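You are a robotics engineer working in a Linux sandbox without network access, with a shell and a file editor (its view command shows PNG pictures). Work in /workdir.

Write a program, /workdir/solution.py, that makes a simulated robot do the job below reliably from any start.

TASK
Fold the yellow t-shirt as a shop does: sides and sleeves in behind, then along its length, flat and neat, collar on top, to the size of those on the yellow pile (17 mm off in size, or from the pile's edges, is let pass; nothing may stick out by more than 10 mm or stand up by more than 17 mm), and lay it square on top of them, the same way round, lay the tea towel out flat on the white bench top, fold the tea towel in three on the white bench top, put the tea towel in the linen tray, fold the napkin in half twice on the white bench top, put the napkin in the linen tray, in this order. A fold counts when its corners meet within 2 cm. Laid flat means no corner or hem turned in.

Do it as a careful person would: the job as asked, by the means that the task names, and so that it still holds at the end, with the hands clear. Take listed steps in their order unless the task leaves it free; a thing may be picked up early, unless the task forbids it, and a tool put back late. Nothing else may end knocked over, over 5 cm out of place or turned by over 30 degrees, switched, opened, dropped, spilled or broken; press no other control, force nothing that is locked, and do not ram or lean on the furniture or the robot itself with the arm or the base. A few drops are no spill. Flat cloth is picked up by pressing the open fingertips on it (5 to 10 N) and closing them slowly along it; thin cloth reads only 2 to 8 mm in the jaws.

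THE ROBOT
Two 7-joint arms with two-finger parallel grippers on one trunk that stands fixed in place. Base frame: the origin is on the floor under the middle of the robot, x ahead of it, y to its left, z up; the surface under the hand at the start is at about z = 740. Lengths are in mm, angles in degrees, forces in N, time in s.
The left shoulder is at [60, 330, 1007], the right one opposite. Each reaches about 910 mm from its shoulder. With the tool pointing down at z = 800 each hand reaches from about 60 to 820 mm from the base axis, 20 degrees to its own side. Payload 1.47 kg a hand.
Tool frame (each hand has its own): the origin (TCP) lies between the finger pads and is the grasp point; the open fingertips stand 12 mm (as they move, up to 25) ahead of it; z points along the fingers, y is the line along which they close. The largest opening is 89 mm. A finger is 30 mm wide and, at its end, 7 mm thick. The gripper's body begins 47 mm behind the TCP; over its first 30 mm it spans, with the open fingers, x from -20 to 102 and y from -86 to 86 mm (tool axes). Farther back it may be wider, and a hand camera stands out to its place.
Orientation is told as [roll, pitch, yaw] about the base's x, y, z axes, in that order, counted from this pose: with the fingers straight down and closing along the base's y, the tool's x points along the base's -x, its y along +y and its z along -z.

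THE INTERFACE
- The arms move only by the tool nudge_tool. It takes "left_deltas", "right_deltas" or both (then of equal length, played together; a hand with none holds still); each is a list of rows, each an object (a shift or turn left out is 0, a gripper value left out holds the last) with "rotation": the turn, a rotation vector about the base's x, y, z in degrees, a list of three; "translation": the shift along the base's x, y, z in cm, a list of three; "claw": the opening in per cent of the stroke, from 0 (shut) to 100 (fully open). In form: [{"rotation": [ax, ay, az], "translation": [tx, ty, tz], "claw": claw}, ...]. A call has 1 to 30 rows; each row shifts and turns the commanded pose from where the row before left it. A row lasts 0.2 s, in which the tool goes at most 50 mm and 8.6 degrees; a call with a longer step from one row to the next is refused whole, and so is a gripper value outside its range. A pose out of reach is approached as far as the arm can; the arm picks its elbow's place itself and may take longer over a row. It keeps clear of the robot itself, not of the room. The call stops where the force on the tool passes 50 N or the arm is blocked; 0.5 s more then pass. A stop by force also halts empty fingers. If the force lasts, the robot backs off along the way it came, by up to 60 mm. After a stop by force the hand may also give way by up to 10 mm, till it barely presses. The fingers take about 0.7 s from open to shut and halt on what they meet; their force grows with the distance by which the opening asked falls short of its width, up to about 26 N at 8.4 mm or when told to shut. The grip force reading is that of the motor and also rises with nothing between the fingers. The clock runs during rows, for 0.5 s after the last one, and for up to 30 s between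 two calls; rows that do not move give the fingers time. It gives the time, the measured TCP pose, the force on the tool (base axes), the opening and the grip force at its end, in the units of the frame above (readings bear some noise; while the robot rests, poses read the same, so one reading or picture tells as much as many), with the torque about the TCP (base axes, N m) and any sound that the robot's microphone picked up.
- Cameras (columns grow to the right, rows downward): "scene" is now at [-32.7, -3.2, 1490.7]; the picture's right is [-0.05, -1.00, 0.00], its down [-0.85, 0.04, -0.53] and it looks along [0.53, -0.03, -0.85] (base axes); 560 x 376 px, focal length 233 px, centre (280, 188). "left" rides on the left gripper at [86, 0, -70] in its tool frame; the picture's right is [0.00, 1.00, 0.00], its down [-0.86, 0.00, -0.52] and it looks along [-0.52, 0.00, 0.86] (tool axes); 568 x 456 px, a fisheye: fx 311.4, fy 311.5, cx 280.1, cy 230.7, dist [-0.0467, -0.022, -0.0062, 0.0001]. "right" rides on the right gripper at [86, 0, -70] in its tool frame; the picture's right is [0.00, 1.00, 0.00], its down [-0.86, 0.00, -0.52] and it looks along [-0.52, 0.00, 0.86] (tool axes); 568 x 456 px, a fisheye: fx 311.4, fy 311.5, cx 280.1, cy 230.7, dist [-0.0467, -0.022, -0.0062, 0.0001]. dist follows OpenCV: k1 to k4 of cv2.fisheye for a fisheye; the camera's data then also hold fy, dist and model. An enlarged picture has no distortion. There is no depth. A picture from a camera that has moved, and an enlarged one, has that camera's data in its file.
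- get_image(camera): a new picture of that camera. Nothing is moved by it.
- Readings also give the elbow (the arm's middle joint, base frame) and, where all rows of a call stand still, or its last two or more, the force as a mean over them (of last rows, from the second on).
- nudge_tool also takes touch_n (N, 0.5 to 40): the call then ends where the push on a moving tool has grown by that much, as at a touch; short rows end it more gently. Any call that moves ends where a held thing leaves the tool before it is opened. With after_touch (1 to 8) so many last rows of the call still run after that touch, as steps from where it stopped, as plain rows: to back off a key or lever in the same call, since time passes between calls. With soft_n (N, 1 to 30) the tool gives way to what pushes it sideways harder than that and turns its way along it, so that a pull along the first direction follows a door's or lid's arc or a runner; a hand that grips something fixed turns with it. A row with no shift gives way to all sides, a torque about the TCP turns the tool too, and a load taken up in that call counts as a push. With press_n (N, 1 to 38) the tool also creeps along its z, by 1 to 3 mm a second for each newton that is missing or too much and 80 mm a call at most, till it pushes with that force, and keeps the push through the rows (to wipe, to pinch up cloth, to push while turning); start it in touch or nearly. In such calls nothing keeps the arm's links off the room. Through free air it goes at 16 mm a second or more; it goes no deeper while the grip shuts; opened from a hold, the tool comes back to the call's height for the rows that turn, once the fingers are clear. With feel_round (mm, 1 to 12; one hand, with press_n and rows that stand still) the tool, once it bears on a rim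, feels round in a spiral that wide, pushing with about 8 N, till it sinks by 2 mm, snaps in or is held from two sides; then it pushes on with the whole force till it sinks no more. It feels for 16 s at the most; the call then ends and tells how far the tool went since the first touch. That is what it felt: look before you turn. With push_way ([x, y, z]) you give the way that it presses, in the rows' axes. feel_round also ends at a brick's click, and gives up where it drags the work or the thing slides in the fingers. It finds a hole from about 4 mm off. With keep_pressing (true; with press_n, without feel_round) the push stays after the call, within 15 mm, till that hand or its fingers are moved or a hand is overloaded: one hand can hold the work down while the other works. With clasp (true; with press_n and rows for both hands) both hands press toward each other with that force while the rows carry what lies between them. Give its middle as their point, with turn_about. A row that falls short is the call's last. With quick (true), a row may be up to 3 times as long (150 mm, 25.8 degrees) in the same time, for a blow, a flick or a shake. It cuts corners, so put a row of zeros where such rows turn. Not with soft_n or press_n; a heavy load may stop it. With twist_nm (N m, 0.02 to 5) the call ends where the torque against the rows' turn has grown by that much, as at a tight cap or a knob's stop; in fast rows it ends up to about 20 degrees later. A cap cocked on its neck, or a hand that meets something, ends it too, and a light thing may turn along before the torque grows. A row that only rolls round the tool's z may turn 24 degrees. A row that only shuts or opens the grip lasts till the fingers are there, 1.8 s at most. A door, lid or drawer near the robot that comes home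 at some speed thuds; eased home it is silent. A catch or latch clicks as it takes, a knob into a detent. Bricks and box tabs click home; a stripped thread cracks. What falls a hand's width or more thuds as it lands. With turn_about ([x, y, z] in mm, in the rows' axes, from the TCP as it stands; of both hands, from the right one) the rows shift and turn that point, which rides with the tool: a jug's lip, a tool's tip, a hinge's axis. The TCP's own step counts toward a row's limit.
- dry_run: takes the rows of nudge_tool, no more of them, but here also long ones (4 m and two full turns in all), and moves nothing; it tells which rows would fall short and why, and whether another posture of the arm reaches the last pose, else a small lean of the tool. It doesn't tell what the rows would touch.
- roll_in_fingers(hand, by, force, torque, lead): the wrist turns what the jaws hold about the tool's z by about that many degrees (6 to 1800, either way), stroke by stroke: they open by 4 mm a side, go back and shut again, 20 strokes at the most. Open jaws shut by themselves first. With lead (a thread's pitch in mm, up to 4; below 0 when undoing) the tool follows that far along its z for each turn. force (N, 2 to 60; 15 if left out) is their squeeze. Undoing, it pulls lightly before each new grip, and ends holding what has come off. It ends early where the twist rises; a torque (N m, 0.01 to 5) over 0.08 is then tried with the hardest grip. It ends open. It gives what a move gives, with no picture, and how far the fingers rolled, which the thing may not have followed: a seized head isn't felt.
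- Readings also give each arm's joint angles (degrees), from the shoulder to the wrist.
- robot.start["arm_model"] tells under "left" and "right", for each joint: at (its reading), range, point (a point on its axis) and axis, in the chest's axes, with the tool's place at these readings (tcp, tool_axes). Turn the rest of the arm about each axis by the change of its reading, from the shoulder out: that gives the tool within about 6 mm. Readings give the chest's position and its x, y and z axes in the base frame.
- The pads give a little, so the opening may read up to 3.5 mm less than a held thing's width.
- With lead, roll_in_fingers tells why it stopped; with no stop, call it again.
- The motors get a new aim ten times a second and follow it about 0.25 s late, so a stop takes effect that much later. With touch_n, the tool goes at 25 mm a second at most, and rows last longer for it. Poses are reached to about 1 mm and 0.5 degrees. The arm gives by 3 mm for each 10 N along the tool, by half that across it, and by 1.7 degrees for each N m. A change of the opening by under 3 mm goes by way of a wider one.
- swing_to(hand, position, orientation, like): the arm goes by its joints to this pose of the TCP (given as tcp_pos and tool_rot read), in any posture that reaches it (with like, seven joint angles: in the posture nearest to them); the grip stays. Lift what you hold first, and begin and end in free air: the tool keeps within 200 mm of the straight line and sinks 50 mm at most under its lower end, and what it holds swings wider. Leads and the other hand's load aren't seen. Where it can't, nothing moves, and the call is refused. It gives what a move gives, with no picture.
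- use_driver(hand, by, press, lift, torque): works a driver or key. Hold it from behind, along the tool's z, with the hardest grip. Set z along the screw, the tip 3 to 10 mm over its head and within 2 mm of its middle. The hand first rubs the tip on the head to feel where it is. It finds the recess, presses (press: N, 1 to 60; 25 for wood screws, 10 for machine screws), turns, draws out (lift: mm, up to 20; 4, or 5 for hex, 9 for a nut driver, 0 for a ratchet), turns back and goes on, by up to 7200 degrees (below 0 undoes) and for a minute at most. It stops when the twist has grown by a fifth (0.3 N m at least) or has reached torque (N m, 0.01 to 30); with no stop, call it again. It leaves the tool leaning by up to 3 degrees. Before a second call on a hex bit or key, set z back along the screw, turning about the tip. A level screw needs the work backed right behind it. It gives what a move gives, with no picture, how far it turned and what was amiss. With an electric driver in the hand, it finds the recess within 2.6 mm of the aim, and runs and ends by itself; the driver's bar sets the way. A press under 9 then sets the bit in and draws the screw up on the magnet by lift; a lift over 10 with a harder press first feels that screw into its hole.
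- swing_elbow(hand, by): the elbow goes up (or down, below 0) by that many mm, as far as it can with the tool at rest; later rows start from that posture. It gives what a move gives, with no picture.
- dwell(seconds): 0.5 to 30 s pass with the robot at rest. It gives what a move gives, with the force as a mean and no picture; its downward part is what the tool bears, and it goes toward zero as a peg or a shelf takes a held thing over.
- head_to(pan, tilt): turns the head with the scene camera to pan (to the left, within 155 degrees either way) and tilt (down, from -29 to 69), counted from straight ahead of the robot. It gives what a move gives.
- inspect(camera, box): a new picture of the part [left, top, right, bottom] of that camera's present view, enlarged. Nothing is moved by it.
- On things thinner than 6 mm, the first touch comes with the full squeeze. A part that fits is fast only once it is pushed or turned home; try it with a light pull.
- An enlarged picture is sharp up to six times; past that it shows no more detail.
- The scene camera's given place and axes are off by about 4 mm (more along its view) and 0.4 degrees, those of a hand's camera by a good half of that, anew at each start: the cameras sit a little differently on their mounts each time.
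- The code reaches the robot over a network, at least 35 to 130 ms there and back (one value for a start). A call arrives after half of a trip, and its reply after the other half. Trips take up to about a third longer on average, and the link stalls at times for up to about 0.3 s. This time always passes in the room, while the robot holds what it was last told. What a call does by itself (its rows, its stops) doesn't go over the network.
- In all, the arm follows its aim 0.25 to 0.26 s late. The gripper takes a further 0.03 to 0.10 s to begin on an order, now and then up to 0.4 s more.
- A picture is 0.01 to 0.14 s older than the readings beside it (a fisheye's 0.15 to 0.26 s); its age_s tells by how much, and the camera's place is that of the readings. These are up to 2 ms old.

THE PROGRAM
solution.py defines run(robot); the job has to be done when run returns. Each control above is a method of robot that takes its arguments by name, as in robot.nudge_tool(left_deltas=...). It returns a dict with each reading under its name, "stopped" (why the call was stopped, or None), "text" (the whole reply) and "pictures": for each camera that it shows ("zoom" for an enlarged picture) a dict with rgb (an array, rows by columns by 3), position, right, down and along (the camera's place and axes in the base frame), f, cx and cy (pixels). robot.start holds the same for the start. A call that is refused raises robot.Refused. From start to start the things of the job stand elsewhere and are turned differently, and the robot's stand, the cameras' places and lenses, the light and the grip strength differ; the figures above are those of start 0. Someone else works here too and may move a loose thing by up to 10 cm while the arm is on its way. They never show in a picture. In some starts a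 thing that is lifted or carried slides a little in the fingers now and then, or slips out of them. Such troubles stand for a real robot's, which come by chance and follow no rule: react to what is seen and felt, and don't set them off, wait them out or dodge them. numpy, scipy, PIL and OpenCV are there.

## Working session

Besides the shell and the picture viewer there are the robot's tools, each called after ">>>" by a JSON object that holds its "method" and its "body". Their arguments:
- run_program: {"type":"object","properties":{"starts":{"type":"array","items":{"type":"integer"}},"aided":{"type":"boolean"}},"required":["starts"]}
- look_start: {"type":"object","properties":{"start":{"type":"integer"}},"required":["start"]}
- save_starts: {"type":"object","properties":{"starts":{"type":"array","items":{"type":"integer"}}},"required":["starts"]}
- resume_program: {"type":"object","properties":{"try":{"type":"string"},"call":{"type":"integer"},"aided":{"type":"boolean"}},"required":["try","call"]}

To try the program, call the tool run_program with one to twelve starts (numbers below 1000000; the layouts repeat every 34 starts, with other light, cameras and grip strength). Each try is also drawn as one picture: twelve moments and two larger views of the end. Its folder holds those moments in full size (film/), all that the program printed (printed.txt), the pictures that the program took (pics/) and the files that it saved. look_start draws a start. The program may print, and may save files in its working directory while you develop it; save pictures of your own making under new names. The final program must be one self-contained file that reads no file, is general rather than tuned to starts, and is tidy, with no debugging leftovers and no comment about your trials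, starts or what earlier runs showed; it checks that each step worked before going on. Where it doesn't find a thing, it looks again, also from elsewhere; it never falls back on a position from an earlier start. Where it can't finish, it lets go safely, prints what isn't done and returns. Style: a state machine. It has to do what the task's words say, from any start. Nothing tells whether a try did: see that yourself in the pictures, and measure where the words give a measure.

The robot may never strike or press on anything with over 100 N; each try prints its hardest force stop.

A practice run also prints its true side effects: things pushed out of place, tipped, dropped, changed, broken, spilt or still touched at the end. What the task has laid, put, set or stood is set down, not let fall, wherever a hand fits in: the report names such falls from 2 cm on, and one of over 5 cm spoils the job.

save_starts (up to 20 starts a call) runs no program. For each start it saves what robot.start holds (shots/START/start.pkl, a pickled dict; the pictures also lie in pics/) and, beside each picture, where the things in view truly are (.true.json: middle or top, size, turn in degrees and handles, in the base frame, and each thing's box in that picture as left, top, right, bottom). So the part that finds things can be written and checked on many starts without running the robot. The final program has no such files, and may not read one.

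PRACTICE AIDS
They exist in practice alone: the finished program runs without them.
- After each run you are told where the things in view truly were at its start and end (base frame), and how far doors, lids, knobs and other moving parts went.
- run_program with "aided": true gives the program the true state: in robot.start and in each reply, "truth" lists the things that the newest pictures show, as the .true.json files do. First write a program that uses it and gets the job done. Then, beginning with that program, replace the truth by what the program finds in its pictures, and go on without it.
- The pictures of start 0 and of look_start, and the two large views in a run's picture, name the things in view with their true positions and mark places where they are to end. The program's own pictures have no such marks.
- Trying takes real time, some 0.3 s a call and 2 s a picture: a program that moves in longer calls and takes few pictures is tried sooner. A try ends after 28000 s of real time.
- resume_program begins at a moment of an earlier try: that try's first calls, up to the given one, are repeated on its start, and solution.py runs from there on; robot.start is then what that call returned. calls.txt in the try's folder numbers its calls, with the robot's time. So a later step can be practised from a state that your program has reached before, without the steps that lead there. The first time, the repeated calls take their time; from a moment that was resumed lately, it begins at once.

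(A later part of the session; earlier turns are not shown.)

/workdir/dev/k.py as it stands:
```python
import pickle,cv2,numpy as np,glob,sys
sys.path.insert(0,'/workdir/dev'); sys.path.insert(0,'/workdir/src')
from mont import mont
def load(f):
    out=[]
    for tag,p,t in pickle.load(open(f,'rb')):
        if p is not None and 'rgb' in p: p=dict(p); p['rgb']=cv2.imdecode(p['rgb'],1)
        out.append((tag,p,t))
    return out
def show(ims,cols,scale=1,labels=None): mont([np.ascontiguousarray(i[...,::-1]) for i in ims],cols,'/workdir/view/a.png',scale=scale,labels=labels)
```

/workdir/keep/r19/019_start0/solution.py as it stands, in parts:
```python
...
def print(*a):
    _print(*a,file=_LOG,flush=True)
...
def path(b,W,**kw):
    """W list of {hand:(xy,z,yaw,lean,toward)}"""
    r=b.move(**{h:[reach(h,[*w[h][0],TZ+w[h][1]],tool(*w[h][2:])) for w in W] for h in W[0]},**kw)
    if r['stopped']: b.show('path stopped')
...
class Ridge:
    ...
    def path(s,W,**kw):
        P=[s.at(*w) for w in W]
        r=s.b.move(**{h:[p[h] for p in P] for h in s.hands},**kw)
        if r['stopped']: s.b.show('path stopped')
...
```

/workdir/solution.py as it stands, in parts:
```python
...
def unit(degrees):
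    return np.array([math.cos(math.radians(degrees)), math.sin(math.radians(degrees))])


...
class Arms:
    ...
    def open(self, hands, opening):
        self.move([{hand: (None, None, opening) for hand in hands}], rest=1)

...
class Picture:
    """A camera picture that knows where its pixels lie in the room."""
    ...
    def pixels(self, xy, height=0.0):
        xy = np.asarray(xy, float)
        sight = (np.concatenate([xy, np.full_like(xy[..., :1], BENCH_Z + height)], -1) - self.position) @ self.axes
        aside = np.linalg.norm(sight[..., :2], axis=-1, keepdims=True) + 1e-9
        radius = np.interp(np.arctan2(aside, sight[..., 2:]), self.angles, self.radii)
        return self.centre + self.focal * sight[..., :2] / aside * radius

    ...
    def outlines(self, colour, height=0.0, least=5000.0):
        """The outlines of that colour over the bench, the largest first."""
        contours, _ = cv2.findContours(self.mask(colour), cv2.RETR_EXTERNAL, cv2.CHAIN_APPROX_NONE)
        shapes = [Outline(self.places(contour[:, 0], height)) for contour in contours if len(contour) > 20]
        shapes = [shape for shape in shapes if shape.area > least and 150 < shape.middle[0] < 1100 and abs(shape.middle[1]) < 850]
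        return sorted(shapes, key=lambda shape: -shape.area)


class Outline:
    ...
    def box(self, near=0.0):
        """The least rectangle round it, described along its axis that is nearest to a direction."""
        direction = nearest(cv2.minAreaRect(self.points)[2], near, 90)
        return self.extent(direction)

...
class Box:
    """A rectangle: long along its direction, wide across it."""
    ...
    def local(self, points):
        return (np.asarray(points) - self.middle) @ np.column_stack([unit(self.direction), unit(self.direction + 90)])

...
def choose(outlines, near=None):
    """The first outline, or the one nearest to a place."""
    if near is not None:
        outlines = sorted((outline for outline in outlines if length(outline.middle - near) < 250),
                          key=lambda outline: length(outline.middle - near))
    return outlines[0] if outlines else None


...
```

>>> {"method": "run_program", "body": {"starts": [1000,1001,1002,1003,1004,1005,1006,1007,1008,1009,1010,1011]}}

```text
start 1000: the program ran to its end; ended at 658 s after 352 calls; force stops 0; side effects: none; picture: runs/048_start1000/film.png
truly, at the start (base frame, mm): yellow t-shirt middle [506.0, -30.0, 742.0], its own corners (two of the hem, then the upper outer ends) [[275.0, 137.0, 742.0], [275.0, -196.0, 742.0], [621.0, -282.0, 743.0], [621.0, 223.0, 743.0]], the middle of its top edge [709.0, -30.0, 742.0], 100% lying open; tea towel middle [407.0, 333.0, 758.0], its own corners [[350.0, 400.0, 741.0], [437.0, 468.0, 752.0], [457.0, 217.0, 741.0], [330.0, 205.0, 741.0]], 28% lying open; white bench top top [615.0, -30.0, 740.0], turned 90.0 degrees; tray top [725.0, 579.0, 745.0], turned -38.0 degrees; napkin middle [396.0, -478.0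, 740.0], its own corners [[242.0, -366.0, 740.0], [284.0, -632.0, 740.0], [551.0, -590.0, 740.0], [508.0, -323.0, 740.0]], 100% lying open
truly, at the end (base frame, mm): yellow t-shirt middle [749.0, -394.0, 794.0], its own corners (two of the hem, then the upper outer ends) [[818.0, -312.0, 786.0], [835.0, -427.0, 784.0], [798.0, -350.0, 797.0], [799.0, -387.0, 786.0]], the middle of its top edge [866.0, -367.0, 783.0], 30% lying open; tea towel middle [723.0, 583.0, 747.0], its own corners [[790.0, 436.0, 746.0], [560.0, 619.0, 746.0], [656.0, 729.0, 748.0], [872.0, 548.0, 749.0]], 35% lying open; white bench top top [615.0, -30.0, 740.0], turned 90.0 degrees; tray top [723.0, 581.0, 745.0], turned -39.0 degrees; napkin middle [745.0, 559.0, 751.0], its own corners [[734.0, 639.0, 750.0], [730.0, 641.0, 750.0], [731.0, 649.0, 750.0], [732.0, 645.0, 749.0]], 24% lying open; linen tray middle [723.0, 581.0, 755.0], turned -39.0 degrees; folded yellow t-shirt middle [763.0, -394.0, 771.0], turned -76.0 degrees; folded yellow t-shirt middle [763.0, -391.0, 750.0], turned -79.0 degrees
All steps are done.

start 1001: the program ran to its end; ended at 672 s after 368 calls; force stops 0; side effects: none; picture: runs/048_start1001/film.png
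truly, at the start (base frame, mm): yellow t-shirt middle [456.0, 20.0, 742.0], its own corners (two of the hem, then the upper outer ends) [[225.0, 187.0, 742.0], [225.0, -146.0, 742.0], [571.0, -232.0, 743.0], [571.0, 272.0, 743.0]], the middle of its top edge [659.0, 20.0, 742.0], 100% lying open; tea towel middle [357.0, 383.0, 758.0], its own corners [[300.0, 450.0, 741.0], [388.0, 518.0, 752.0], [407.0, 267.0, 741.0], [280.0, 255.0, 741.0]], 28% lying open; white bench top top [565.0, 20.0, 740.0], turned 90.0 degrees; tray top [649.0, 594.0, 745.0], turned -178.0 degrees; napkin middle [399.0, -421.0, 740.0], its own corners [[250.0, -301.0, 740.0], [279.0, -570.0, 740.0], [548.0, -541.0, 740.0], [519.0, -272.0, 740.0]], 100% lying open
truly, at the end (base frame, mm): yellow t-shirt middle [766.0, -313.0, 796.0], its own corners (two of the hem, then the upper outer ends) [[813.0, -206.0, 783.0], [863.0, -332.0, 786.0], [822.0, -271.0, 797.0], [797.0, -279.0, 786.0]], the middle of its top edge [872.0, -262.0, 783.0], 30% lying open; tea towel middle [656.0, 595.0, 747.0], its own corners [[803.0, 532.0, 746.0], [507.0, 521.0, 746.0], [513.0, 665.0, 748.0], [789.0, 668.0, 755.0]], 35% lying open; white bench top top [565.0, 20.0, 740.0], turned 90.0 degrees; tray top [650.0, 594.0, 745.0], turned -178.0 degrees; napkin middle [690.0, 592.0, 752.0], its own corners [[621.0, 647.0, 753.0], [623.0, 647.0, 749.0], [631.0, 650.0, 750.0], [635.0, 652.0, 749.0]], 22% lying open; linen tray middle [650.0, 594.0, 755.0], turned -178.0 degrees; folded yellow t-shirt middle [781.0, -308.0, 771.0], turned -60.0 degrees
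All steps are done.

start 1002: the program ran to its end; ended at 678 s after 354 calls; force stops 0; side effects: none; picture: runs/048_start1002/film.png
truly, at the start (base frame, mm): yellow t-shirt middle [456.0, -80.0, 742.0], its own corners (two of the hem, then the upper outer ends) [[225.0, 87.0, 742.0], [225.0, -246.0, 742.0], [571.0, -332.0, 743.0], [571.0, 173.0, 743.0]], the middle of its top edge [659.0, -80.0, 742.0], 100% lying open; tea towel middle [357.0, 283.0, 758.0], its own corners [[300.0, 350.0, 741.0], [387.0, 418.0, 752.0], [407.0, 167.0, 741.0], [280.0, 155.0, 741.0]], 28% lying open; white bench top top [565.0, -80.0, 740.0], turned 90.0 degrees; tray top [702.0, 487.0, 745.0], turned -176.0 degrees; napkin middle [385.0, -493.0, 740.0], its own corners [[250.0, -358.0, 740.0], [250.0, -628.0, 740.0], [520.0, -628.0, 740.0], [520.0, -358.0, 740.0]], 100% lying open
truly, at the end (base frame, mm): yellow t-shirt middle [678.0, -446.0, 795.0], its own corners (two of the hem, then the upper outer ends) [[774.0, -404.0, 789.0], [749.0, -476.0, 789.0], [749.0, -421.0, 804.0], [717.0, -445.0, 797.0]], the middle of its top edge [792.0, -447.0, 783.0], 29% lying open; tea towel middle [702.0, 491.0, 748.0], its own corners [[846.0, 417.0, 746.0], [552.0, 412.0, 748.0], [560.0, 568.0, 746.0], [835.0, 568.0, 746.0]], 35% lying open; white bench top top [565.0, -80.0, 740.0], turned 90.0 degrees; tray top [702.0, 491.0, 745.0], turned -176.0 degrees; napkin middle [737.0, 484.0, 752.0], its own corners [[679.0, 540.0, 750.0], [677.0, 541.0, 750.0], [666.0, 537.0, 749.0], [672.0, 540.0, 749.0]], 21% lying open; folded yellow t-shirt middle [689.0, -431.0, 771.0], turned -91.0 degrees; folded yellow t-shirt middle [684.0, -437.0, 750.0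], turned -93.0 degrees; linen tray middle [702.0, 491.0, 755.0], turned -176.0 degrees
All steps are done.

start 1003: the program ran to its end; ended at 693 s after 365 calls; force stops 0; side effects: none; picture: runs/048_start1003/film.png
truly, at the start (base frame, mm): yellow t-shirt middle [456.0, 20.0, 742.0], its own corners (two of the hem, then the upper outer ends) [[224.0, 187.0, 742.0], [225.0, -146.0, 742.0], [571.0, -232.0, 743.0], [571.0, 273.0, 743.0]], the middle of its top edge [659.0, 20.0, 742.0], 100% lying open; tea towel middle [357.0, 383.0, 758.0], its own corners [[300.0, 450.0, 741.0], [387.0, 518.0, 752.0], [407.0, 267.0, 741.0], [280.0, 255.0, 741.0]], 28% lying open; white bench top top [565.0, 20.0, 740.0], turned 90.0 degrees; tray top [673.0, 612.0, 745.0], turned -136.0 degrees; napkin middle [384.0, -412.0, 740.0], its own corners [[242.0, -284.0, 740.0], [256.0, -554.0, 740.0], [526.0, -540.0, 740.0], [512.0, -270.0, 740.0]], 100% lying open; linen tray middle [673.0, 612.0, 755.0], turned -136.0 degrees; folded yellow t-shirt middle [755.0, -324.0, 771.0], turned -59.0 degrees
truly, at the end (base frame, mm): yellow t-shirt middle [747.0, -338.0, 795.0], its own corners (two of the hem, then the upper outer ends) [[804.0, -252.0, 784.0], [851.0, -358.0, 785.0], [781.0, -270.0, 794.0], [786.0, -326.0, 786.0]], the middle of its top edge [855.0, -287.0, 783.0], 30% lying open; tea towel middle [673.0, 620.0, 748.0], its own corners [[512.0, 577.0, 752.0], [720.0, 785.0, 746.0], [832.0, 659.0, 747.0], [634.0, 461.0, 746.0]], 40% lying open; white bench top top [565.0, 20.0, 740.0], turned 90.0 degrees; tray top [674.0, 616.0, 745.0], turned -136.0 degrees; napkin middle [641.0, 593.0, 753.0], its own corners [[710.0,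 583.0, 760.0], [709.0, 578.0, 754.0], [730.0, 596.0, 757.0], [716.0, 586.0, 754.0]], 21% lying open; linen tray middle [674.0, 616.0, 755.0], turned -136.0 degrees; folded yellow t-shirt middle [755.0, -324.0, 771.0], turned -65.0 degrees; folded yellow t-shirt middle [747.0, -327.0, 750.0], turned -67.0 degrees
All steps are done.

start 1004: the program ran to its end; ended at 655 s after 357 calls; force stops 0; side effects: none; picture: runs/048_start1004/film.png
truly, at the start (base frame, mm): yellow t-shirt middle [456.0, 70.0, 742.0], its own corners (two of the hem, then the upper outer ends) [[224.0, 237.0, 742.0], [225.0, -96.0, 742.0], [571.0, -182.0, 743.0], [571.0, 323.0, 743.0]], the middle of its top edge [659.0, 70.0, 742.0], 100% lying open; tea towel middle [357.0, 433.0, 758.0], its own corners [[300.0, 500.0, 741.0], [387.0, 568.0, 752.0], [407.0, 317.0, 741.0], [280.0, 305.0, 741.0]], 28% lying open; white bench top top [565.0, 70.0, 740.0], turned 90.0 degrees; tray top [827.0, 401.0, 745.0], turned 88.0 degrees; napkin middle [399.0, -359.0, 740.0], its own corners [[246.0, -245.0, 740.0], [285.0, -512.0, 740.0], [552.0, -473.0, 740.0], [513.0, -206.0, 740.0]], 100% lying open; folded yellow t-shirt middle [767.0, -300.0, 771.0], turned -115.0 degrees
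truly, at the end (base frame, mm): yellow t-shirt middle [768.0, -300.0, 794.0], its own corners (two of the hem, then the upper outer ends) [[865.0, -308.0, 793.0], [823.0, -389.0, 786.0], [833.0, -279.0, 798.0], [812.0, -308.0, 787.0]], the middle of its top edge [876.0, -347.0, 782.0], 29% lying open; tea towel middle [838.0, 401.0, 749.0], its own corners [[772.0, 257.0, 746.0], [774.0, 552.0, 746.0], [922.0, 537.0, 746.0], [889.0, 264.0, 750.0]], 34% lying open; white bench top top [565.0, 70.0, 740.0], turned 90.0 degrees; tray top [833.0, 404.0, 745.0], turned 87.0 degrees; napkin middle [823.0, 369.0, 754.0], its own corners [[873.0, 427.0, 755.0], [878.0, 428.0, 755.0], [890.0, 430.0, 759.0], [885.0, 429.0, 756.0]], 20% lying open; folded yellow t-shirt middle [773.0, -296.0, 771.0], turned -112.0 degrees
All steps are done.

start 1005: the program ran to its end; ended at 680 s after 352 calls; force stops 0; side effects: none; picture: runs/048_start1005/film.png
truly, at the start (base frame, mm): yellow t-shirt middle [456.0, -80.0, 742.0], its own corners (two of the hem, then the upper outer ends) [[225.0, 87.0, 742.0], [225.0, -246.0, 742.0], [571.0, -332.0, 743.0], [571.0, 173.0, 743.0]], the middle of its top edge [659.0, -80.0, 742.0], 100% lying open; tea towel middle [357.0, 283.0, 758.0], its own corners [[300.0, 350.0, 741.0], [387.0, 418.0, 752.0], [407.0, 167.0, 741.0], [280.0, 155.0, 741.0]], 28% lying open; white bench top top [565.0, -80.0, 740.0], turned 90.0 degrees; tray top [731.0, 451.0, 745.0], turned 163.0 degrees; napkin middle [342.0, -500.0, 740.0], its own corners [[194.0, -380.0, 740.0], [222.0, -648.0, 740.0], [490.0, -620.0, 740.0], [463.0, -352.0, 740.0]], 100% lying open
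truly, at the end (base frame, mm): yellow t-shirt middle [696.0, -426.0, 795.0], its own corners (two of the hem, then the upper outer ends) [[786.0, -364.0, 785.0], [784.0, -469.0, 791.0], [743.0, -369.0, 798.0], [733.0, -417.0, 787.0]], the middle of its top edge [815.0, -419.0, 783.0], 29% lying open; tea towel middle [724.0, 452.0, 748.0], its own corners [[830.0, 328.0, 750.0], [557.0, 432.0, 746.0], [617.0, 566.0, 748.0], [877.0, 479.0, 746.0]], 36% lying open; white bench top top [565.0, -80.0, 740.0], turned 90.0 degrees; tray top [730.0, 450.0, 745.0], turned 163.0 degrees; napkin middle [763.0, 437.0, 752.0], its own corners [[722.0, 508.0, 755.0], [719.0, 505.0, 754.0], [718.0, 511.0, 755.0], [725.0, 511.0, 754.0]], 23% lying open; folded yellow t-shirt middle [713.0, -425.0, 771.0], turned -85.0 degrees; folded yellow t-shirt middle [710.0, -423.0, 750.0], turned -87.0 degrees; linen tray middle [730.0, 450.0, 755.0], turned 163.0 degrees
All steps are done.

start 1006: the program ran to its end; ended at 659 s after 358 calls; force stops 0; side effects: none; picture: runs/048_start1006/film.png
truly, at the start (base frame, mm): yellow t-shirt middle [506.0, 20.0, 742.0], its own corners (two of the hem, then the upper outer ends) [[274.0, 187.0, 742.0], [275.0, -146.0, 742.0], [621.0, -232.0, 743.0], [621.0, 273.0, 743.0]], the middle of its top edge [709.0, 20.0, 742.0], 100% lying open; tea towel middle [407.0, 383.0, 758.0], its own corners [[350.0, 450.0, 741.0], [437.0, 518.0, 752.0], [457.0, 267.0, 741.0], [330.0, 255.0, 741.0]], 28% lying open; white bench top top [615.0, 20.0, 740.0], turned 90.0 degrees; tray top [659.0, 493.0, 745.0], turned 97.0 degrees; napkin middle [456.0, -398.0, 740.0], its own corners [[331.0, -254.0, 740.0], [312.0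, -523.0, 740.0], [581.0, -542.0, 740.0], [600.0, -273.0, 740.0]], 100% lying open
truly, at the end (base frame, mm): yellow t-shirt middle [790.0, -361.0, 797.0], its own corners (two of the hem, then the upper outer ends) [[895.0, -346.0, 789.0], [858.0, -420.0, 786.0], [860.0, -351.0, 803.0], [844.0, -368.0, 791.0]], the middle of its top edge [894.0, -412.0, 783.0], 28% lying open; tea towel middle [662.0, 490.0, 747.0], its own corners [[609.0, 337.0, 750.0], [564.0, 627.0, 746.0], [710.0, 643.0, 748.0], [756.0, 357.0, 747.0]], 35% lying open; white bench top top [615.0, 20.0, 740.0], turned 90.0 degrees; tray top [657.0, 491.0, 745.0], turned 97.0 degrees; napkin middle [658.0, 456.0, 751.0], its own corners [[703.0, 523.0, 750.0], [705.0, 522.0, 750.0], [710.0, 532.0, 749.0], [714.0, 524.0, 749.0]], 23% lying open; linen tray middle [657.0, 491.0, 755.0], turned 97.0 degrees; folded yellow t-shirt middle [807.0, -361.0, 771.0], turned -111.0 degrees
All steps are done.

start 1007: the program ran to its end; ended at 650 s after 349 calls; force stops 0; side effects: none; picture: runs/048_start1007/film.png
truly, at the start (base frame, mm): yellow t-shirt middle [456.0, 20.0, 742.0], its own corners (two of the hem, then the upper outer ends) [[225.0, 187.0, 742.0], [225.0, -146.0, 742.0], [571.0, -232.0, 743.0], [571.0, 272.0, 743.0]], the middle of its top edge [659.0, 20.0, 742.0], 100% lying open; tea towel middle [357.0, 383.0, 758.0], its own corners [[300.0, 450.0, 741.0], [388.0, 518.0, 752.0], [407.0, 267.0, 741.0], [280.0, 255.0, 741.0]], 28% lying open; white bench top top [565.0, 20.0, 740.0], turned 90.0 degrees; tray top [775.0, 510.0, 745.0], turned -96.0 degrees; napkin middle [353.0, -412.0, 740.0], its own corners [[247.0, -254.0, 740.0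], [195.0, -518.0, 740.0], [459.0, -570.0, 740.0], [511.0, -306.0, 740.0]], 100% lying open
truly, at the end (base frame, mm): yellow t-shirt middle [764.0, -363.0, 795.0], its own corners (two of the hem, then the upper outer ends) [[826.0, -280.0, 786.0], [848.0, -391.0, 787.0], [819.0, -320.0, 803.0], [812.0, -360.0, 794.0]], the middle of its top edge [871.0, -318.0, 783.0], 30% lying open; tea towel middle [773.0, 516.0, 747.0], its own corners [[680.0, 387.0, 746.0], [726.0, 676.0, 746.0], [867.0, 643.0, 748.0], [820.0, 370.0, 748.0]], 34% lying open; white bench top top [565.0, 20.0, 740.0], turned 90.0 degrees; tray top [772.0, 512.0, 745.0], turned -96.0 degrees; napkin middle [761.0, 477.0, 752.0], its own corners [[807.0, 526.0, 766.0], [822.0, 527.0, 754.0], [831.0, 533.0, 751.0], [823.0, 534.0, 750.0]], 22% lying open; linen tray middle [772.0, 512.0, 755.0], turned -96.0 degrees; folded yellow t-shirt middle [771.0, -358.0, 771.0], turned -69.0 degrees; folded yellow t-shirt middle [770.0, -356.0, 750.0], turned -73.0 degrees
All steps are done.

start 1008: the program ran to its end; ended at 805 s after 443 calls; force stops 0; side effects: none; picture: runs/048_start1008/film.png
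truly, at the start (base frame, mm): yellow t-shirt middle [456.0, -80.0, 742.0], its own corners (two of the hem, then the upper outer ends) [[225.0, 87.0, 742.0], [225.0, -246.0, 742.0], [571.0, -332.0, 743.0], [571.0, 173.0, 743.0]], the middle of its top edge [659.0, -80.0, 742.0], 100% lying open; tea towel middle [357.0, 283.0, 758.0], its own corners [[300.0, 350.0, 741.0], [387.0, 418.0, 752.0], [407.0, 167.0, 741.0], [280.0, 155.0, 741.0]], 28% lying open; white bench top top [565.0, -80.0, 740.0], turned 90.0 degrees; tray top [706.0, 478.0, 745.0], turned 80.0 degrees; napkin middle [379.0, -545.0, 740.0], its own corners [[278.0, -383.0, 740.0], [218.0, -646.0, 740.0], [481.0, -707.0, 740.0], [541.0, -443.0, 740.0]], 100% lying open; folded yellow t-shirt middle [686.0, -470.0, 771.0], turned -81.0 degrees; folded yellow t-shirt middle [690.0, -463.0, 750.0], turned -83.0 degrees
truly, at the end (base frame, mm): yellow t-shirt middle [676.0, -484.0, 794.0], its own corners (two of the hem, then the upper outer ends) [[766.0, -386.0, 793.0], [752.0, -544.0, 796.0], [735.0, -483.0, 798.0], [732.0, -487.0, 787.0]], the middle of its top edge [791.0, -470.0, 783.0], 31% lying open; tea towel middle [692.0, 481.0, 747.0], its own corners [[598.0, 352.0, 746.0], [647.0, 640.0, 746.0], [788.0, 610.0, 748.0], [738.0, 333.0, 748.0]], 35% lying open; white bench top top [565.0, -80.0, 740.0], turned 90.0 degrees; tray top [702.0, 477.0, 745.0], turned 80.0 degrees; napkin middle [383.0, -367.0, 752.0], its own corners [[278.0, -362.0, 740.0], [286.0, -418.0, 740.0], [512.0, -359.0, 740.0], [491.0, -384.0, 740.0]], 33% lying open; folded yellow t-shirt middle [689.0, -478.0, 771.0], turned -81.0 degrees; folded yellow t-shirt middle [681.0, -473.0, 750.0], turned -84.0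 degrees; linen tray middle [702.0, 477.0, 755.0], turned 80.0 degrees
Trying to fold the napkin in half: the napkin does not lie folded in half.
Trying to draw the napkin near: the napkin has not followed the hand.
Trying to draw the napkin near: the napkin has not followed the hand.
Trying to draw the napkin near: the napkin has not followed the hand.
Trying to draw the napkin near: the napkin has not followed the hand.
Not done: fold the napkin in half; fold the napkin in half again; put the napkin in the tray.

start 1009: the program ran to its end; ended at 668 s after 357 calls; force stops 0; side effects: none; picture: runs/048_start1009/film.png
truly, at the start (base frame, mm): yellow t-shirt middle [456.0, 70.0, 742.0], its own corners (two of the hem, then the upper outer ends) [[224.0, 237.0, 742.0], [225.0, -96.0, 742.0], [571.0, -182.0, 743.0], [571.0, 323.0, 743.0]], the middle of its top edge [659.0, 70.0, 742.0], 100% lying open; tea towel middle [357.0, 433.0, 758.0], its own corners [[300.0, 500.0, 741.0], [387.0, 568.0, 752.0], [407.0, 317.0, 741.0], [280.0, 305.0, 741.0]], 28% lying open; white bench top top [565.0, 70.0, 740.0], turned 90.0 degrees; tray top [743.0, 610.0, 745.0], turned -86.0 degrees; napkin middle [367.0, -362.0, 740.0], its own corners [[225.0, -234.0, 740.0], [240.0, -504.0, 740.0], [509.0, -489.0, 740.0], [495.0, -220.0, 740.0]], 100% lying open; folded yellow t-shirt middle [733.0, -270.0, 771.0], turned -97.0 degrees; folded yellow t-shirt middle [739.0, -265.0, 750.0], turned -100.0 degrees
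truly, at the end (base frame, mm): yellow t-shirt middle [730.0, -270.0, 795.0], its own corners (two of the hem, then the upper outer ends) [[828.0, -222.0, 786.0], [810.0, -334.0, 785.0], [798.0, -232.0, 800.0], [776.0, -276.0, 787.0]], the middle of its top edge [849.0, -288.0, 783.0], 29% lying open; tea towel middle [735.0, 600.0, 750.0], its own corners [[655.0, 458.0, 762.0], [659.0, 752.0, 746.0], [821.0, 742.0, 748.0], [821.0, 456.0, 746.0]], 39% lying open; white bench top top [565.0, 70.0, 740.0], turned 90.0 degrees; tray top [743.0, 603.0, 745.0], turned -86.0 degrees; napkin middle [741.0, 567.0, 757.0], its own corners [[797.0, 628.0, 761.0], [788.0, 630.0, 756.0], [795.0, 635.0, 756.0], [798.0, 633.0, 756.0]], 23% lying open; linen tray middle [743.0, 603.0, 755.0], turned -86.0 degrees; folded yellow t-shirt middle [740.0, -264.0, 771.0], turned -98.0 degrees
All steps are done.

start 1010: the program ran to its end; ended at 672 s after 359 calls; force stops 0; side effects: none; picture: runs/048_start1010/film.png
truly, at the start (base frame, mm): yellow t-shirt middle [456.0, 20.0, 742.0], its own corners (two of the hem, then the upper outer ends) [[225.0, 187.0, 742.0], [225.0, -146.0, 742.0], [571.0, -232.0, 743.0], [571.0, 272.0, 743.0]], the middle of its top edge [659.0, 20.0, 742.0], 100% lying open; tea towel middle [357.0, 383.0, 758.0], its own corners [[300.0, 450.0, 741.0], [388.0, 518.0, 752.0], [407.0, 267.0, 741.0], [280.0, 255.0, 741.0]], 28% lying open; white bench top top [565.0, 20.0, 740.0], turned 90.0 degrees; tray top [723.0, 585.0, 745.0], turned -21.0 degrees; napkin middle [376.0, -420.0, 740.0], its own corners [[218.0, -314.0, 740.0], [270.0, -578.0, 740.0], [534.0, -526.0, 740.0], [482.0, -262.0, 740.0]], 100% lying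 open; linen tray middle [723.0, 585.0, 755.0], turned -21.0 degrees
truly, at the end (base frame, mm): yellow t-shirt middle [761.0, -318.0, 794.0], its own corners (two of the hem, then the upper outer ends) [[845.0, -304.0, 784.0], [823.0, -370.0, 784.0], [835.0, -308.0, 801.0], [793.0, -307.0, 786.0]], the middle of its top edge [876.0, -354.0, 783.0], 30% lying open; tea towel middle [726.0, 590.0, 748.0], its own corners [[844.0, 470.0, 748.0], [564.0, 566.0, 746.0], [614.0, 703.0, 751.0], [877.0, 603.0, 749.0]], 35% lying open; white bench top top [565.0, 20.0, 740.0], turned 90.0 degrees; tray top [726.0, 588.0, 745.0], turned -21.0 degrees; napkin middle [752.0, 572.0, 751.0], its own corners [[714.0, 638.0, 755.0], [715.0, 647.0, 758.0], [715.0, 655.0, 761.0], [717.0, 649.0, 758.0]], 24% lying open; linen tray middle [726.0, 588.0, 755.0], turned -21.0 degrees; folded yellow t-shirt middle [770.0, -319.0, 771.0], turned -106.0 degrees; folded yellow t-shirt middle [766.0, -311.0, 750.0], turned -108.0 degrees
All steps are done.

start 1011: the program ran to its end; ended at 660 s after 352 calls; force stops 0; side effects: none; picture: runs/048_start1011/film.png
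truly, at the start (base frame, mm): yellow t-shirt middle [456.0, -80.0, 742.0], its own corners (two of the hem, then the upper outer ends) [[225.0, 87.0, 742.0], [225.0, -246.0, 742.0], [571.0, -332.0, 743.0], [571.0, 173.0, 743.0]], the middle of its top edge [659.0, -80.0, 742.0], 100% lying open; tea towel middle [357.0, 283.0, 758.0], its own corners [[300.0, 350.0, 741.0], [387.0, 418.0, 752.0], [407.0, 167.0, 741.0], [280.0, 155.0, 741.0]], 28% lying open; white bench top top [565.0, -80.0, 740.0], turned 90.0 degrees; tray top [719.0, 584.0, 745.0], turned 4.0 degrees; napkin middle [332.0, -492.0, 740.0], its own corners [[193.0, -361.0, 740.0], [202.0, -631.0, 740.0], [471.0, -623.0, 740.0], [463.0, -353.0, 740.0]], 100% lying open; folded yellow t-shirt middle [763.0, -346.0, 771.0], turned -94.0 degrees
truly, at the end (base frame, mm): yellow t-shirt middle [748.0, -345.0, 794.0], its own corners (two of the hem, then the upper outer ends) [[836.0, -310.0, 788.0], [812.0, -380.0, 789.0], [802.0, -301.0, 799.0], [792.0, -334.0, 787.0]], the middle of its top edge [867.0, -353.0, 783.0], 30% lying open; tea towel middle [726.0, 580.0, 747.0], its own corners [[881.0, 526.0, 746.0], [588.0, 489.0, 746.0], [572.0, 635.0, 748.0], [855.0, 660.0, 749.0]], 35% lying open; white bench top top [565.0, -80.0, 740.0], turned 90.0 degrees; tray top [720.0, 587.0, 745.0], turned 4.0 degrees; napkin middle [752.0, 590.0, 750.0], its own corners [[693.0, 640.0, 751.0], [693.0, 645.0, 751.0], [679.0, 650.0, 751.0], [688.0, 646.0, 750.0]], 24% lying open; linen tray middle [720.0, 587.0, 755.0], turned 4.0 degrees; folded yellow t-shirt middle [760.0, -336.0, 771.0], turned -94.0 degrees; folded yellow t-shirt middle [758.0, -334.0, 750.0], turned -98.0 degrees
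All steps are done.
```

```bash
cd /workdir && cmp solution.py keep/solution_r48.py && echo same && ls runs/048_start1000 runs/048_start1000/film && ls runs/048_start1000/pics | tail -12 && ls runs/048_start1000/pics | wc -l
```

```text
same
runs/048_start1000:
calls.txt
film
film.png
pics
printed.txt
solution.py

runs/048_start1000/film:
00_0s.png
01_35s.png
02_74s.png
03_104s.png
04_148s.png
05_255s.png
06_313s.png
07_379s.png
08_415s.png
09_477s.png
10_614s.png
11_658s.png
339_right.json
339_right.png
350_right.json
350_right.png
359_right.json
359_right.png
375_left.json
375_left.png
378_left.json
378_left.png
390_left.json
390_left.png
174
```

View /workdir/runs/048_start1008/film.png

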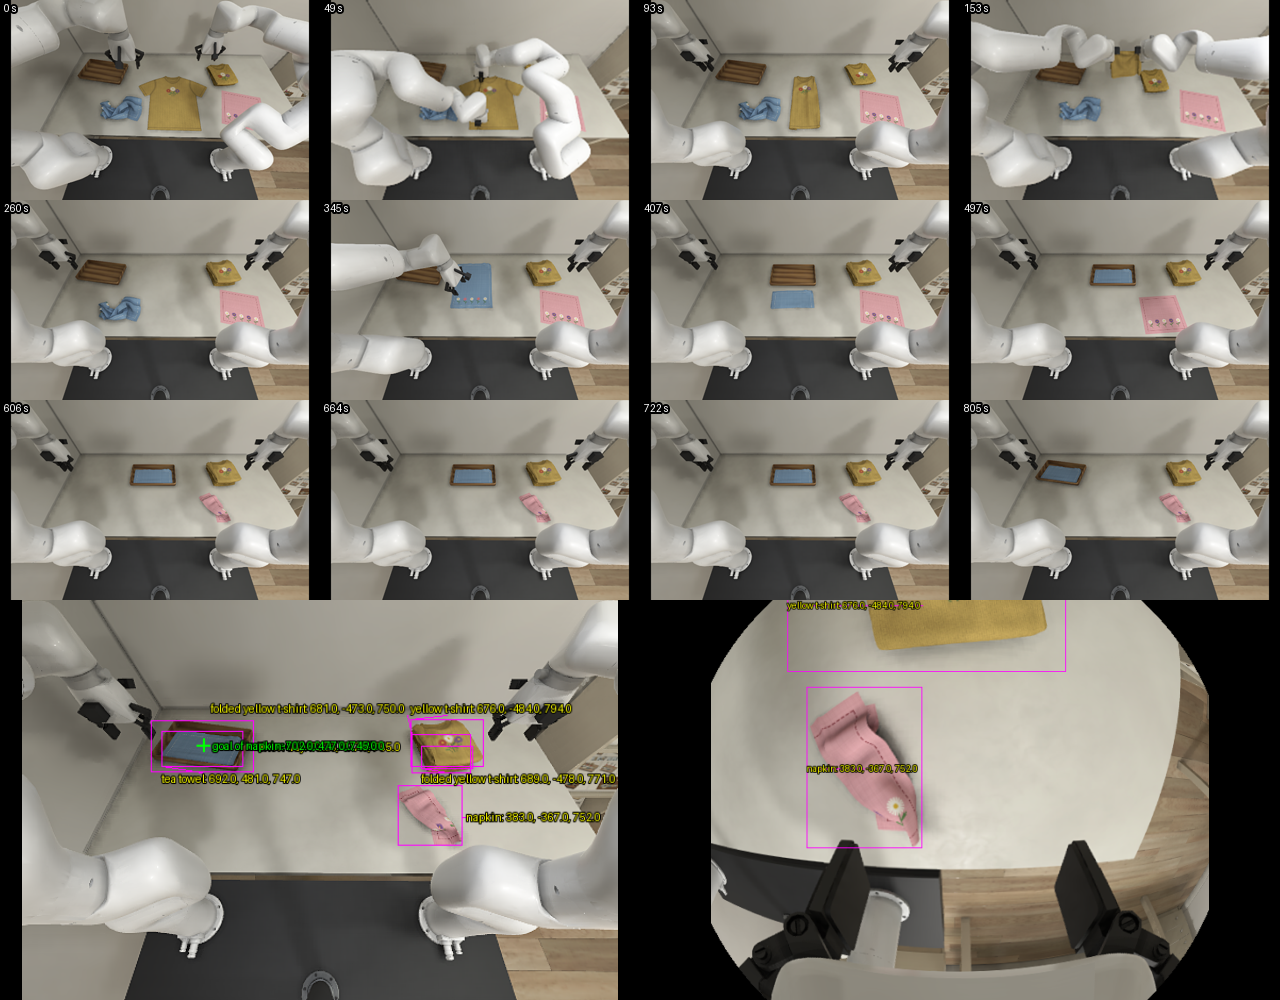

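```bash
cd /workdir && python3 - <<'E'
import numpy as np
T={1000:([[734,639],[730,641],[731,649],[732,645]],[[790,436],[560,619],[656,729],[872,548]],(723,581,-39),[[818,-312,786],[835,-427,784],[798,-350,797],[799,-387,786],[866,-367,783]],(763,-394,-76)),
1001:([[621,647],[623,647],[631,650],[635,652]],[[803,532],[507,521],[513,665],[789,668]],(650,594,-178),[[813,-206,783],[863,-332,786],[822,-271,797],[797,-279,786],[872,-262,783]],(781,-308,-60)),
1002:([[679,540],[677,541],[666,537],[672,540]],[[846,417],[552,412],[560,568],[835,568]],(702,491,-176),[[774,-404,789],[749,-476,789],[749,-421,804],[717,-445,797],[792,-447,783]],(689,-431,-91)),
1003:([[710,583],[709,578],[730,596],[716,586]],[[512,577],[720,785],[832,659],[634,461]],(674,616,-136),[[804,-252,784],[851,-358,785],[781,-270,794],[786,-326,786],[855,-287,783]],(755,-324,-65)),
1004:([[873,427],[878,428],[890,430],[885,429]],[[772,257],[774,552],[922,537],[889,264]],(833,404,87),[[865,-308,793],[823,-389,786],[833,-279,798],[812,-308,787],[876,-347,782]],(773,-296,-112)),
1005:([[722,508],[719,505],[718,511],[725,511]],[[830,328],[557,432],[617,566],[877,479]],(730,450,163),[[786,-364,785],[784,-469,791],[743,-369,798],[733,-417,787],[815,-419,783]],(713,-425,-85)),
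1006:([[703,523],[705,522],[710,532],[714,524]],[[609,337],[564,627],[710,643],[756,357]],(657,491,97),[[895,-346,789],[858,-420,786],[860,-351,803],[844,-368,791],[894,-412,783]],(807,-361,-111)),
1007:([[807,526],[822,527],[831,533],[823,534]],[[680,387],[726,676],[867,643],[820,370]],(772,512,-96),[[826,-280,786],[848,-391,787],[819,-320,803],[812,-360,794],[871,-318,783]],(771,-358,-69)),
1008:([[278,-362],[286,-418],[512,-359],[491,-384]],[[598,352],[647,640],[788,610],[738,333]],(702,477,80),[[766,-386,793],[752,-544,796],[735,-483,798],[732,-487,787],[791,-470,783]],(689,-478,-81)),
1009:([[797,628],[788,630],[795,635],[798,633]],[[655,458],[659,752],[821,742],[821,456]],(743,603,-86),[[828,-222,786],[810,-334,785],[798,-232,800],[776,-276,787],[849,-288,783]],(740,-264,-98)),
1010:([[714,638],[715,647],[715,655],[717,649]],[[844,470],[564,566],[614,703],[877,603]],(726,588,-21),[[845,-304,784],[823,-370,784],[835,-308,801],[793,-307,786],[876,-354,783]],(770,-319,-106)),
1011:([[693,640],[693,645],[679,650],[688,646]],[[881,526],[588,489],[572,635],[855,660]],(720,587,4),[[836,-310,788],[812,-380,789],[802,-301,799],[792,-334,787],[867,-353,783]],(760,-336,-94))}
u=lambda a:np.array([np.cos(np.radians(a)),np.sin(np.radians(a))])
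for s,(n,t,tr,sh,p) in T.items():
    n=np.array(n);t=np.array(t,float);sh=np.array(sh,float)
    sp=max(np.linalg.norm(a-b) for a in n for b in n)
    # towel: offset of the two hems from an ideal third
    a=(t[1]-t[0]+t[2]-t[3]); a/=np.linalg.norm(a); b=np.array([a[1],-a[0]])
    d=[(t[3]-t[0]),(t[2]-t[1])]
    L=(sh[:,:2]-p[:2])@np.c_[u(p[2]+90),u(p[2]+180)]
    print(s,'napkin',round(sp),'towel',[(round(x@b),round(x@a)) for x in d],'shirt',np.round(L).astype(int).tolist())
E
python3 - <<'E'
import sys,glob,json; sys.path.insert(0,'/workdir/dev'); sys.path.insert(0,'/workdir')
import numpy as np,cv2
from k import show
import solution as S
def pic(f):
    d=json.load(open(f[:-3]+'json')); d['rgb']=cv2.imread(f)[...,::-1]; return d
print(json.load(open('/workdir/runs/048_start1000/pics/390_left.json')))
print([f.split('/')[-1] for f in sorted(glob.glob('/workdir/runs/048_start1000/pics/*.png'))])
E
grep -n "" runs/048_start1008/calls.txt | awk 'NR>=255 && NR<=300' | cut -c1-200
```

```text
1000 napkin 10 towel [(139, 7), (146, -5)] shirt [[73, 66], [62, -49], [45, 34], [37, -2], [106, 1]]
1001 napkin 15 towel [(136, 11), (144, -10)] shirt [[79, 72], [59, -62], [54, 12], [28, 17], [102, -6]]
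1002 napkin 13 towel [(151, 10), (156, -9)] shirt [[85, 28], [61, -44], [60, 11], [28, -14], [103, -14]]
1003 napkin 28 towel [(168, 4), (168, -10)] shirt [[75, 45], [73, -71], [46, 38], [27, -15], [106, -9]]
1004 napkin 17 towel [(116, 14), (149, -6)] shirt [[90, 23], [81, -67], [49, 38], [41, 3], [115, -9]]
1005 napkin 8 towel [(158, 7), (146, -11)] shirt [[78, 54], [67, -50], [35, 53], [21, 6], [102, -3]]
1006 napkin 11 towel [(148, -3), (147, -7)] shirt [[77, 46], [69, -37], [46, 28], [37, 7], [99, -16]]
1007 napkin 25 towel [(141, 6), (144, -10)] shirt [[79, 53], [60, -58], [58, 18], [38, -17], [108, 2]]
1008 napkin 234 towel [(141, 5), (144, -5)] shirt [[90, 79], [52, -75], [45, -12], [41, -16], [102, -8]]
1009 napkin 10 towel [(166, -1), (162, -9)] shirt [[81, 54], [79, -60], [53, 40], [37, -7], [111, -9]]
1010 napkin 17 towel [(136, 14), (146, -1)] shirt [[68, 35], [65, -34], [59, 28], [19, 18], [112, -4]]
1011 napkin 17 towel [(136, 12), (147, 0)] shirt [[74, 31], [55, -40], [39, 38], [32, 4], [108, -9]]
{'position': [722.3, 581.8, 1170.4], 'right': [0.3573, -0.934, -0.0019], 'down': [-0.9093, -0.3482, 0.228], 'along': [-0.2135, -0.0798, -0.9737], 'f': 311.4, 'cx': 280.1, 'cy': 230.7, 'fy': 311.5, 'dist': [-0.0467, -0.022, -0.0062, 0.0001], 'model': 'fisheye', 'age_s': 0.199}
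['000_left.png', '000_right.png', '000_scene.png', '005_scene.png', '006_zoom.png', '008_left.png', '011_left.png', '013_scene.png', '014_zoom.png', '016_right.png', '019_right.png', '021_scene.png', '022_zoom.png', '023_scene.png', '025_right.png', '027_scene.png', '028_zoom.png', '029_scene.png', '034_scene.png', '047_scene.png', '048_zoom.png', '049_scene.png', '050_zoom.png', '051_scene.png', '056_scene.png', '069_scene.png', '070_zoom.png', '071_scene.png', '072_zoom.png', '073_scene.png', '074_zoom.png', '075_scene.png', '078_right.png', '088_right.png', '098_right.png', '100_scene.png', '101_zoom.png', '102_scene.png', '107_scene.png', '125_right.png', '150_right.png', '152_scene.png', '153_zoom.png', '162_right.png', '171_right.png', '173_scene.png', '176_left.png', '178_scene.png', '179_zoom.png', '180_scene.png', '181_zoom.png', '201_scene.png', '202_zoom.png', '217_scene.png', '218_zoom.png', '221_left.png', '223_left.png', '224_scene.png', '228_scene.png', '239_scene.png', '240_zoom.png', '243_left.png', '255_left.png', '257_scene.png', '258_zoom.png', '259_scene.png', '263_scene.png', '268_left.png', '269_right.png', '281_left.png', '283_scene.png', '284_zoom.png', '287_right.png', '289_right.png', '298_scene.png', '299_zoom.png', '301_right.png', '303_right.png', '305_scene.png', '309_scene.png', '324_right.png', '339_right.png', '350_right.png', '359_right.png', '375_left.png', '378_left.png', '390_left.png']
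255:255 463.1 s get_image
256:256 464.8 s swing_to
257:257 466.2 s nudge_tool
258:258 467.5 s nudge_tool
259:259 474.1 s nudge_tool
260:260 480.1 s nudge_tool
261:261 481.4 s nudge_tool
262:262 484.8 s swing_to
263:263 484.9 s get_image
264:264 485.1 s inspect
265:265 487.6 s swing_to
266:266 487.7 s get_image
267:267 493.1 s swing_to
268:268 493.2 s get_image
269:269 496.9 s swing_to
270:270 497.0 s get_image
271:271 500.6 s swing_to
272:272 502.2 s swing_to
273:273 504.2 s nudge_tool
274:274 504.3 s get_image
275:275 506.0 s nudge_tool
276:276 512.2 s nudge_tool
277:277 514.0 s nudge_tool
278:278 515.0 s nudge_tool
279:279 516.2 s nudge_tool
280:280 517.5 s nudge_tool
281:281 518.9 s nudge_tool
282:282 522.7 s nudge_tool
283:283 524.1 s nudge_tool
284:284 525.9 s nudge_tool
285:285 528.2 s nudge_tool
286:286 530.6 s nudge_tool
287:287 531.8 s nudge_tool
288:288 533.4 s nudge_tool
289:289 534.5 s nudge_tool
290:290 536.5 s swing_to
291:291 539.8 s swing_to
292:292 542.0 s swing_to
293:293 543.4 s nudge_tool
294:294 543.5 s get_image
295:295 545.1 s nudge_tool
296:296 545.9 s nudge_tool
297:297 548.1 s swing_to
298:298 548.2 s get_image
299:299 548.4 s inspect
300:300 551.1 s swing_to
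```

```bash
cd /workdir && python3 - <<'E'
import sys,glob,json; sys.path.insert(0,'/workdir/dev'); sys.path.insert(0,'/workdir')
import numpy as np,cv2
from k import show
import solution as S
def pic(f):
    d=json.load(open(f[:-3]+'json')); d['rgb']=np.ascontiguousarray(cv2.imread(f)[...,::-1]); return S.Picture(d)
def top(p,box,h,W,H):
    g=np.stack(np.meshgrid(np.linspace(W/2,-W/2,int(W*1.3)),np.linspace(H/2,-H/2,int(H*1.3))),-1)
    xy=box.middle+g[...,1:]*S.unit(box.direction)+g[...,:1]*S.unit(box.direction+90)
    px=p.pixels(xy,h).astype(np.float32); return cv2.remap(p.rgb,px[...,0],px[...,1],cv2.INTER_LINEAR)
P={1000:(763,-394,-76),1001:(781,-308,-60),1002:(689,-431,-91),1003:(755,-324,-65),1004:(773,-296,-112),1005:(713,-425,-85),1006:(807,-361,-111),1007:(771,-358,-69),1008:(689,-478,-81),1009:(740,-264,-98),1010:(770,-319,-106),1011:(760,-336,-94)}
ims=[];labs=[]
for s,p in P.items():
    fs=sorted(glob.glob(f'runs/048_start{s}/pics/*.png'))
    c=[f for f in fs if f.endswith('right.png') and 140<int(f.split('/')[-1][:3])<195]
    q=pic(c[-1]); b=S.Box(p[:2],p[2]+90,229,189); im=top(q,b,55,310,310)
    cv2.rectangle(im,(int((155-94.5)*1.3),int((155-114.5)*1.3)),(int((155+94.5)*1.3),int((155+114.5)*1.3)),(255,0,255),1)
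    o=S.choose(q.outlines('yellow',55),b.middle); e=o.box(b.direction); l=b.local(o.points)
    print(s,c[-1][-13:],'%.0fx%.0f %.0fdeg'%(e.long,e.wide,e.direction-b.direction),np.round(l.min(0)),np.round(l.max(0)))
    ims.append(im); labs.append(str(s))
show(ims,4,1,labs)
import shutil; shutil.copy('view/a.png','view/shirts.png')
T={1000:(723,581,-39),1001:(650,594,-178),1002:(702,491,-176),1003:(674,616,-136),1004:(833,404,87),1005:(730,450,163),1006:(657,491,97),1007:(772,512,-96),1008:(702,477,80),1009:(743,603,-86),1010:(726,588,-21),1011:(720,587,4)}
ims=[]
for s,t in T.items():
    f=sorted(glob.glob(f'runs/048_start{s}/pics/*left.png'))[-1]
    ims.append(top(pic(f),S.Box(t[:2],t[2]+90,0,0),15,380,250))
show(ims,3,1.1,labs); shutil.copy('view/a.png','view/trays.png')
E
```

```text
1000 171_right.png 236x200 4deg [-121.  -97.] [119. 106.]
1001 179_right.png 232x203 -3deg [-116. -102.] [118. 103.]
1002 174_right.png 235x201 -1deg [-117. -117.] [117.  84.]
1003 181_right.png 235x194 4deg [-123. -107.] [117.  89.]
1004 181_right.png 232x197 2deg [-109. -104.] [121.  95.]
1005 172_right.png 238x191 1deg [-125.  -94.] [114.  98.]
1006 180_right.png 230x187 1deg [-126. -102.] [104.  86.]
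1007 170_right.png 234x201 4deg [-118. -100.] [121. 102.]
1008 171_right.png 240x202 4deg [-121. -108.] [114.  98.]
1009 172_right.png 237x197 3deg [-115. -106.] [126.  91.]
1010 179_right.png 236x196 1deg [-116.  -99.] [121.  97.]
1011 171_right.png 237x194 3deg [-120. -108.] [118.  88.]
```

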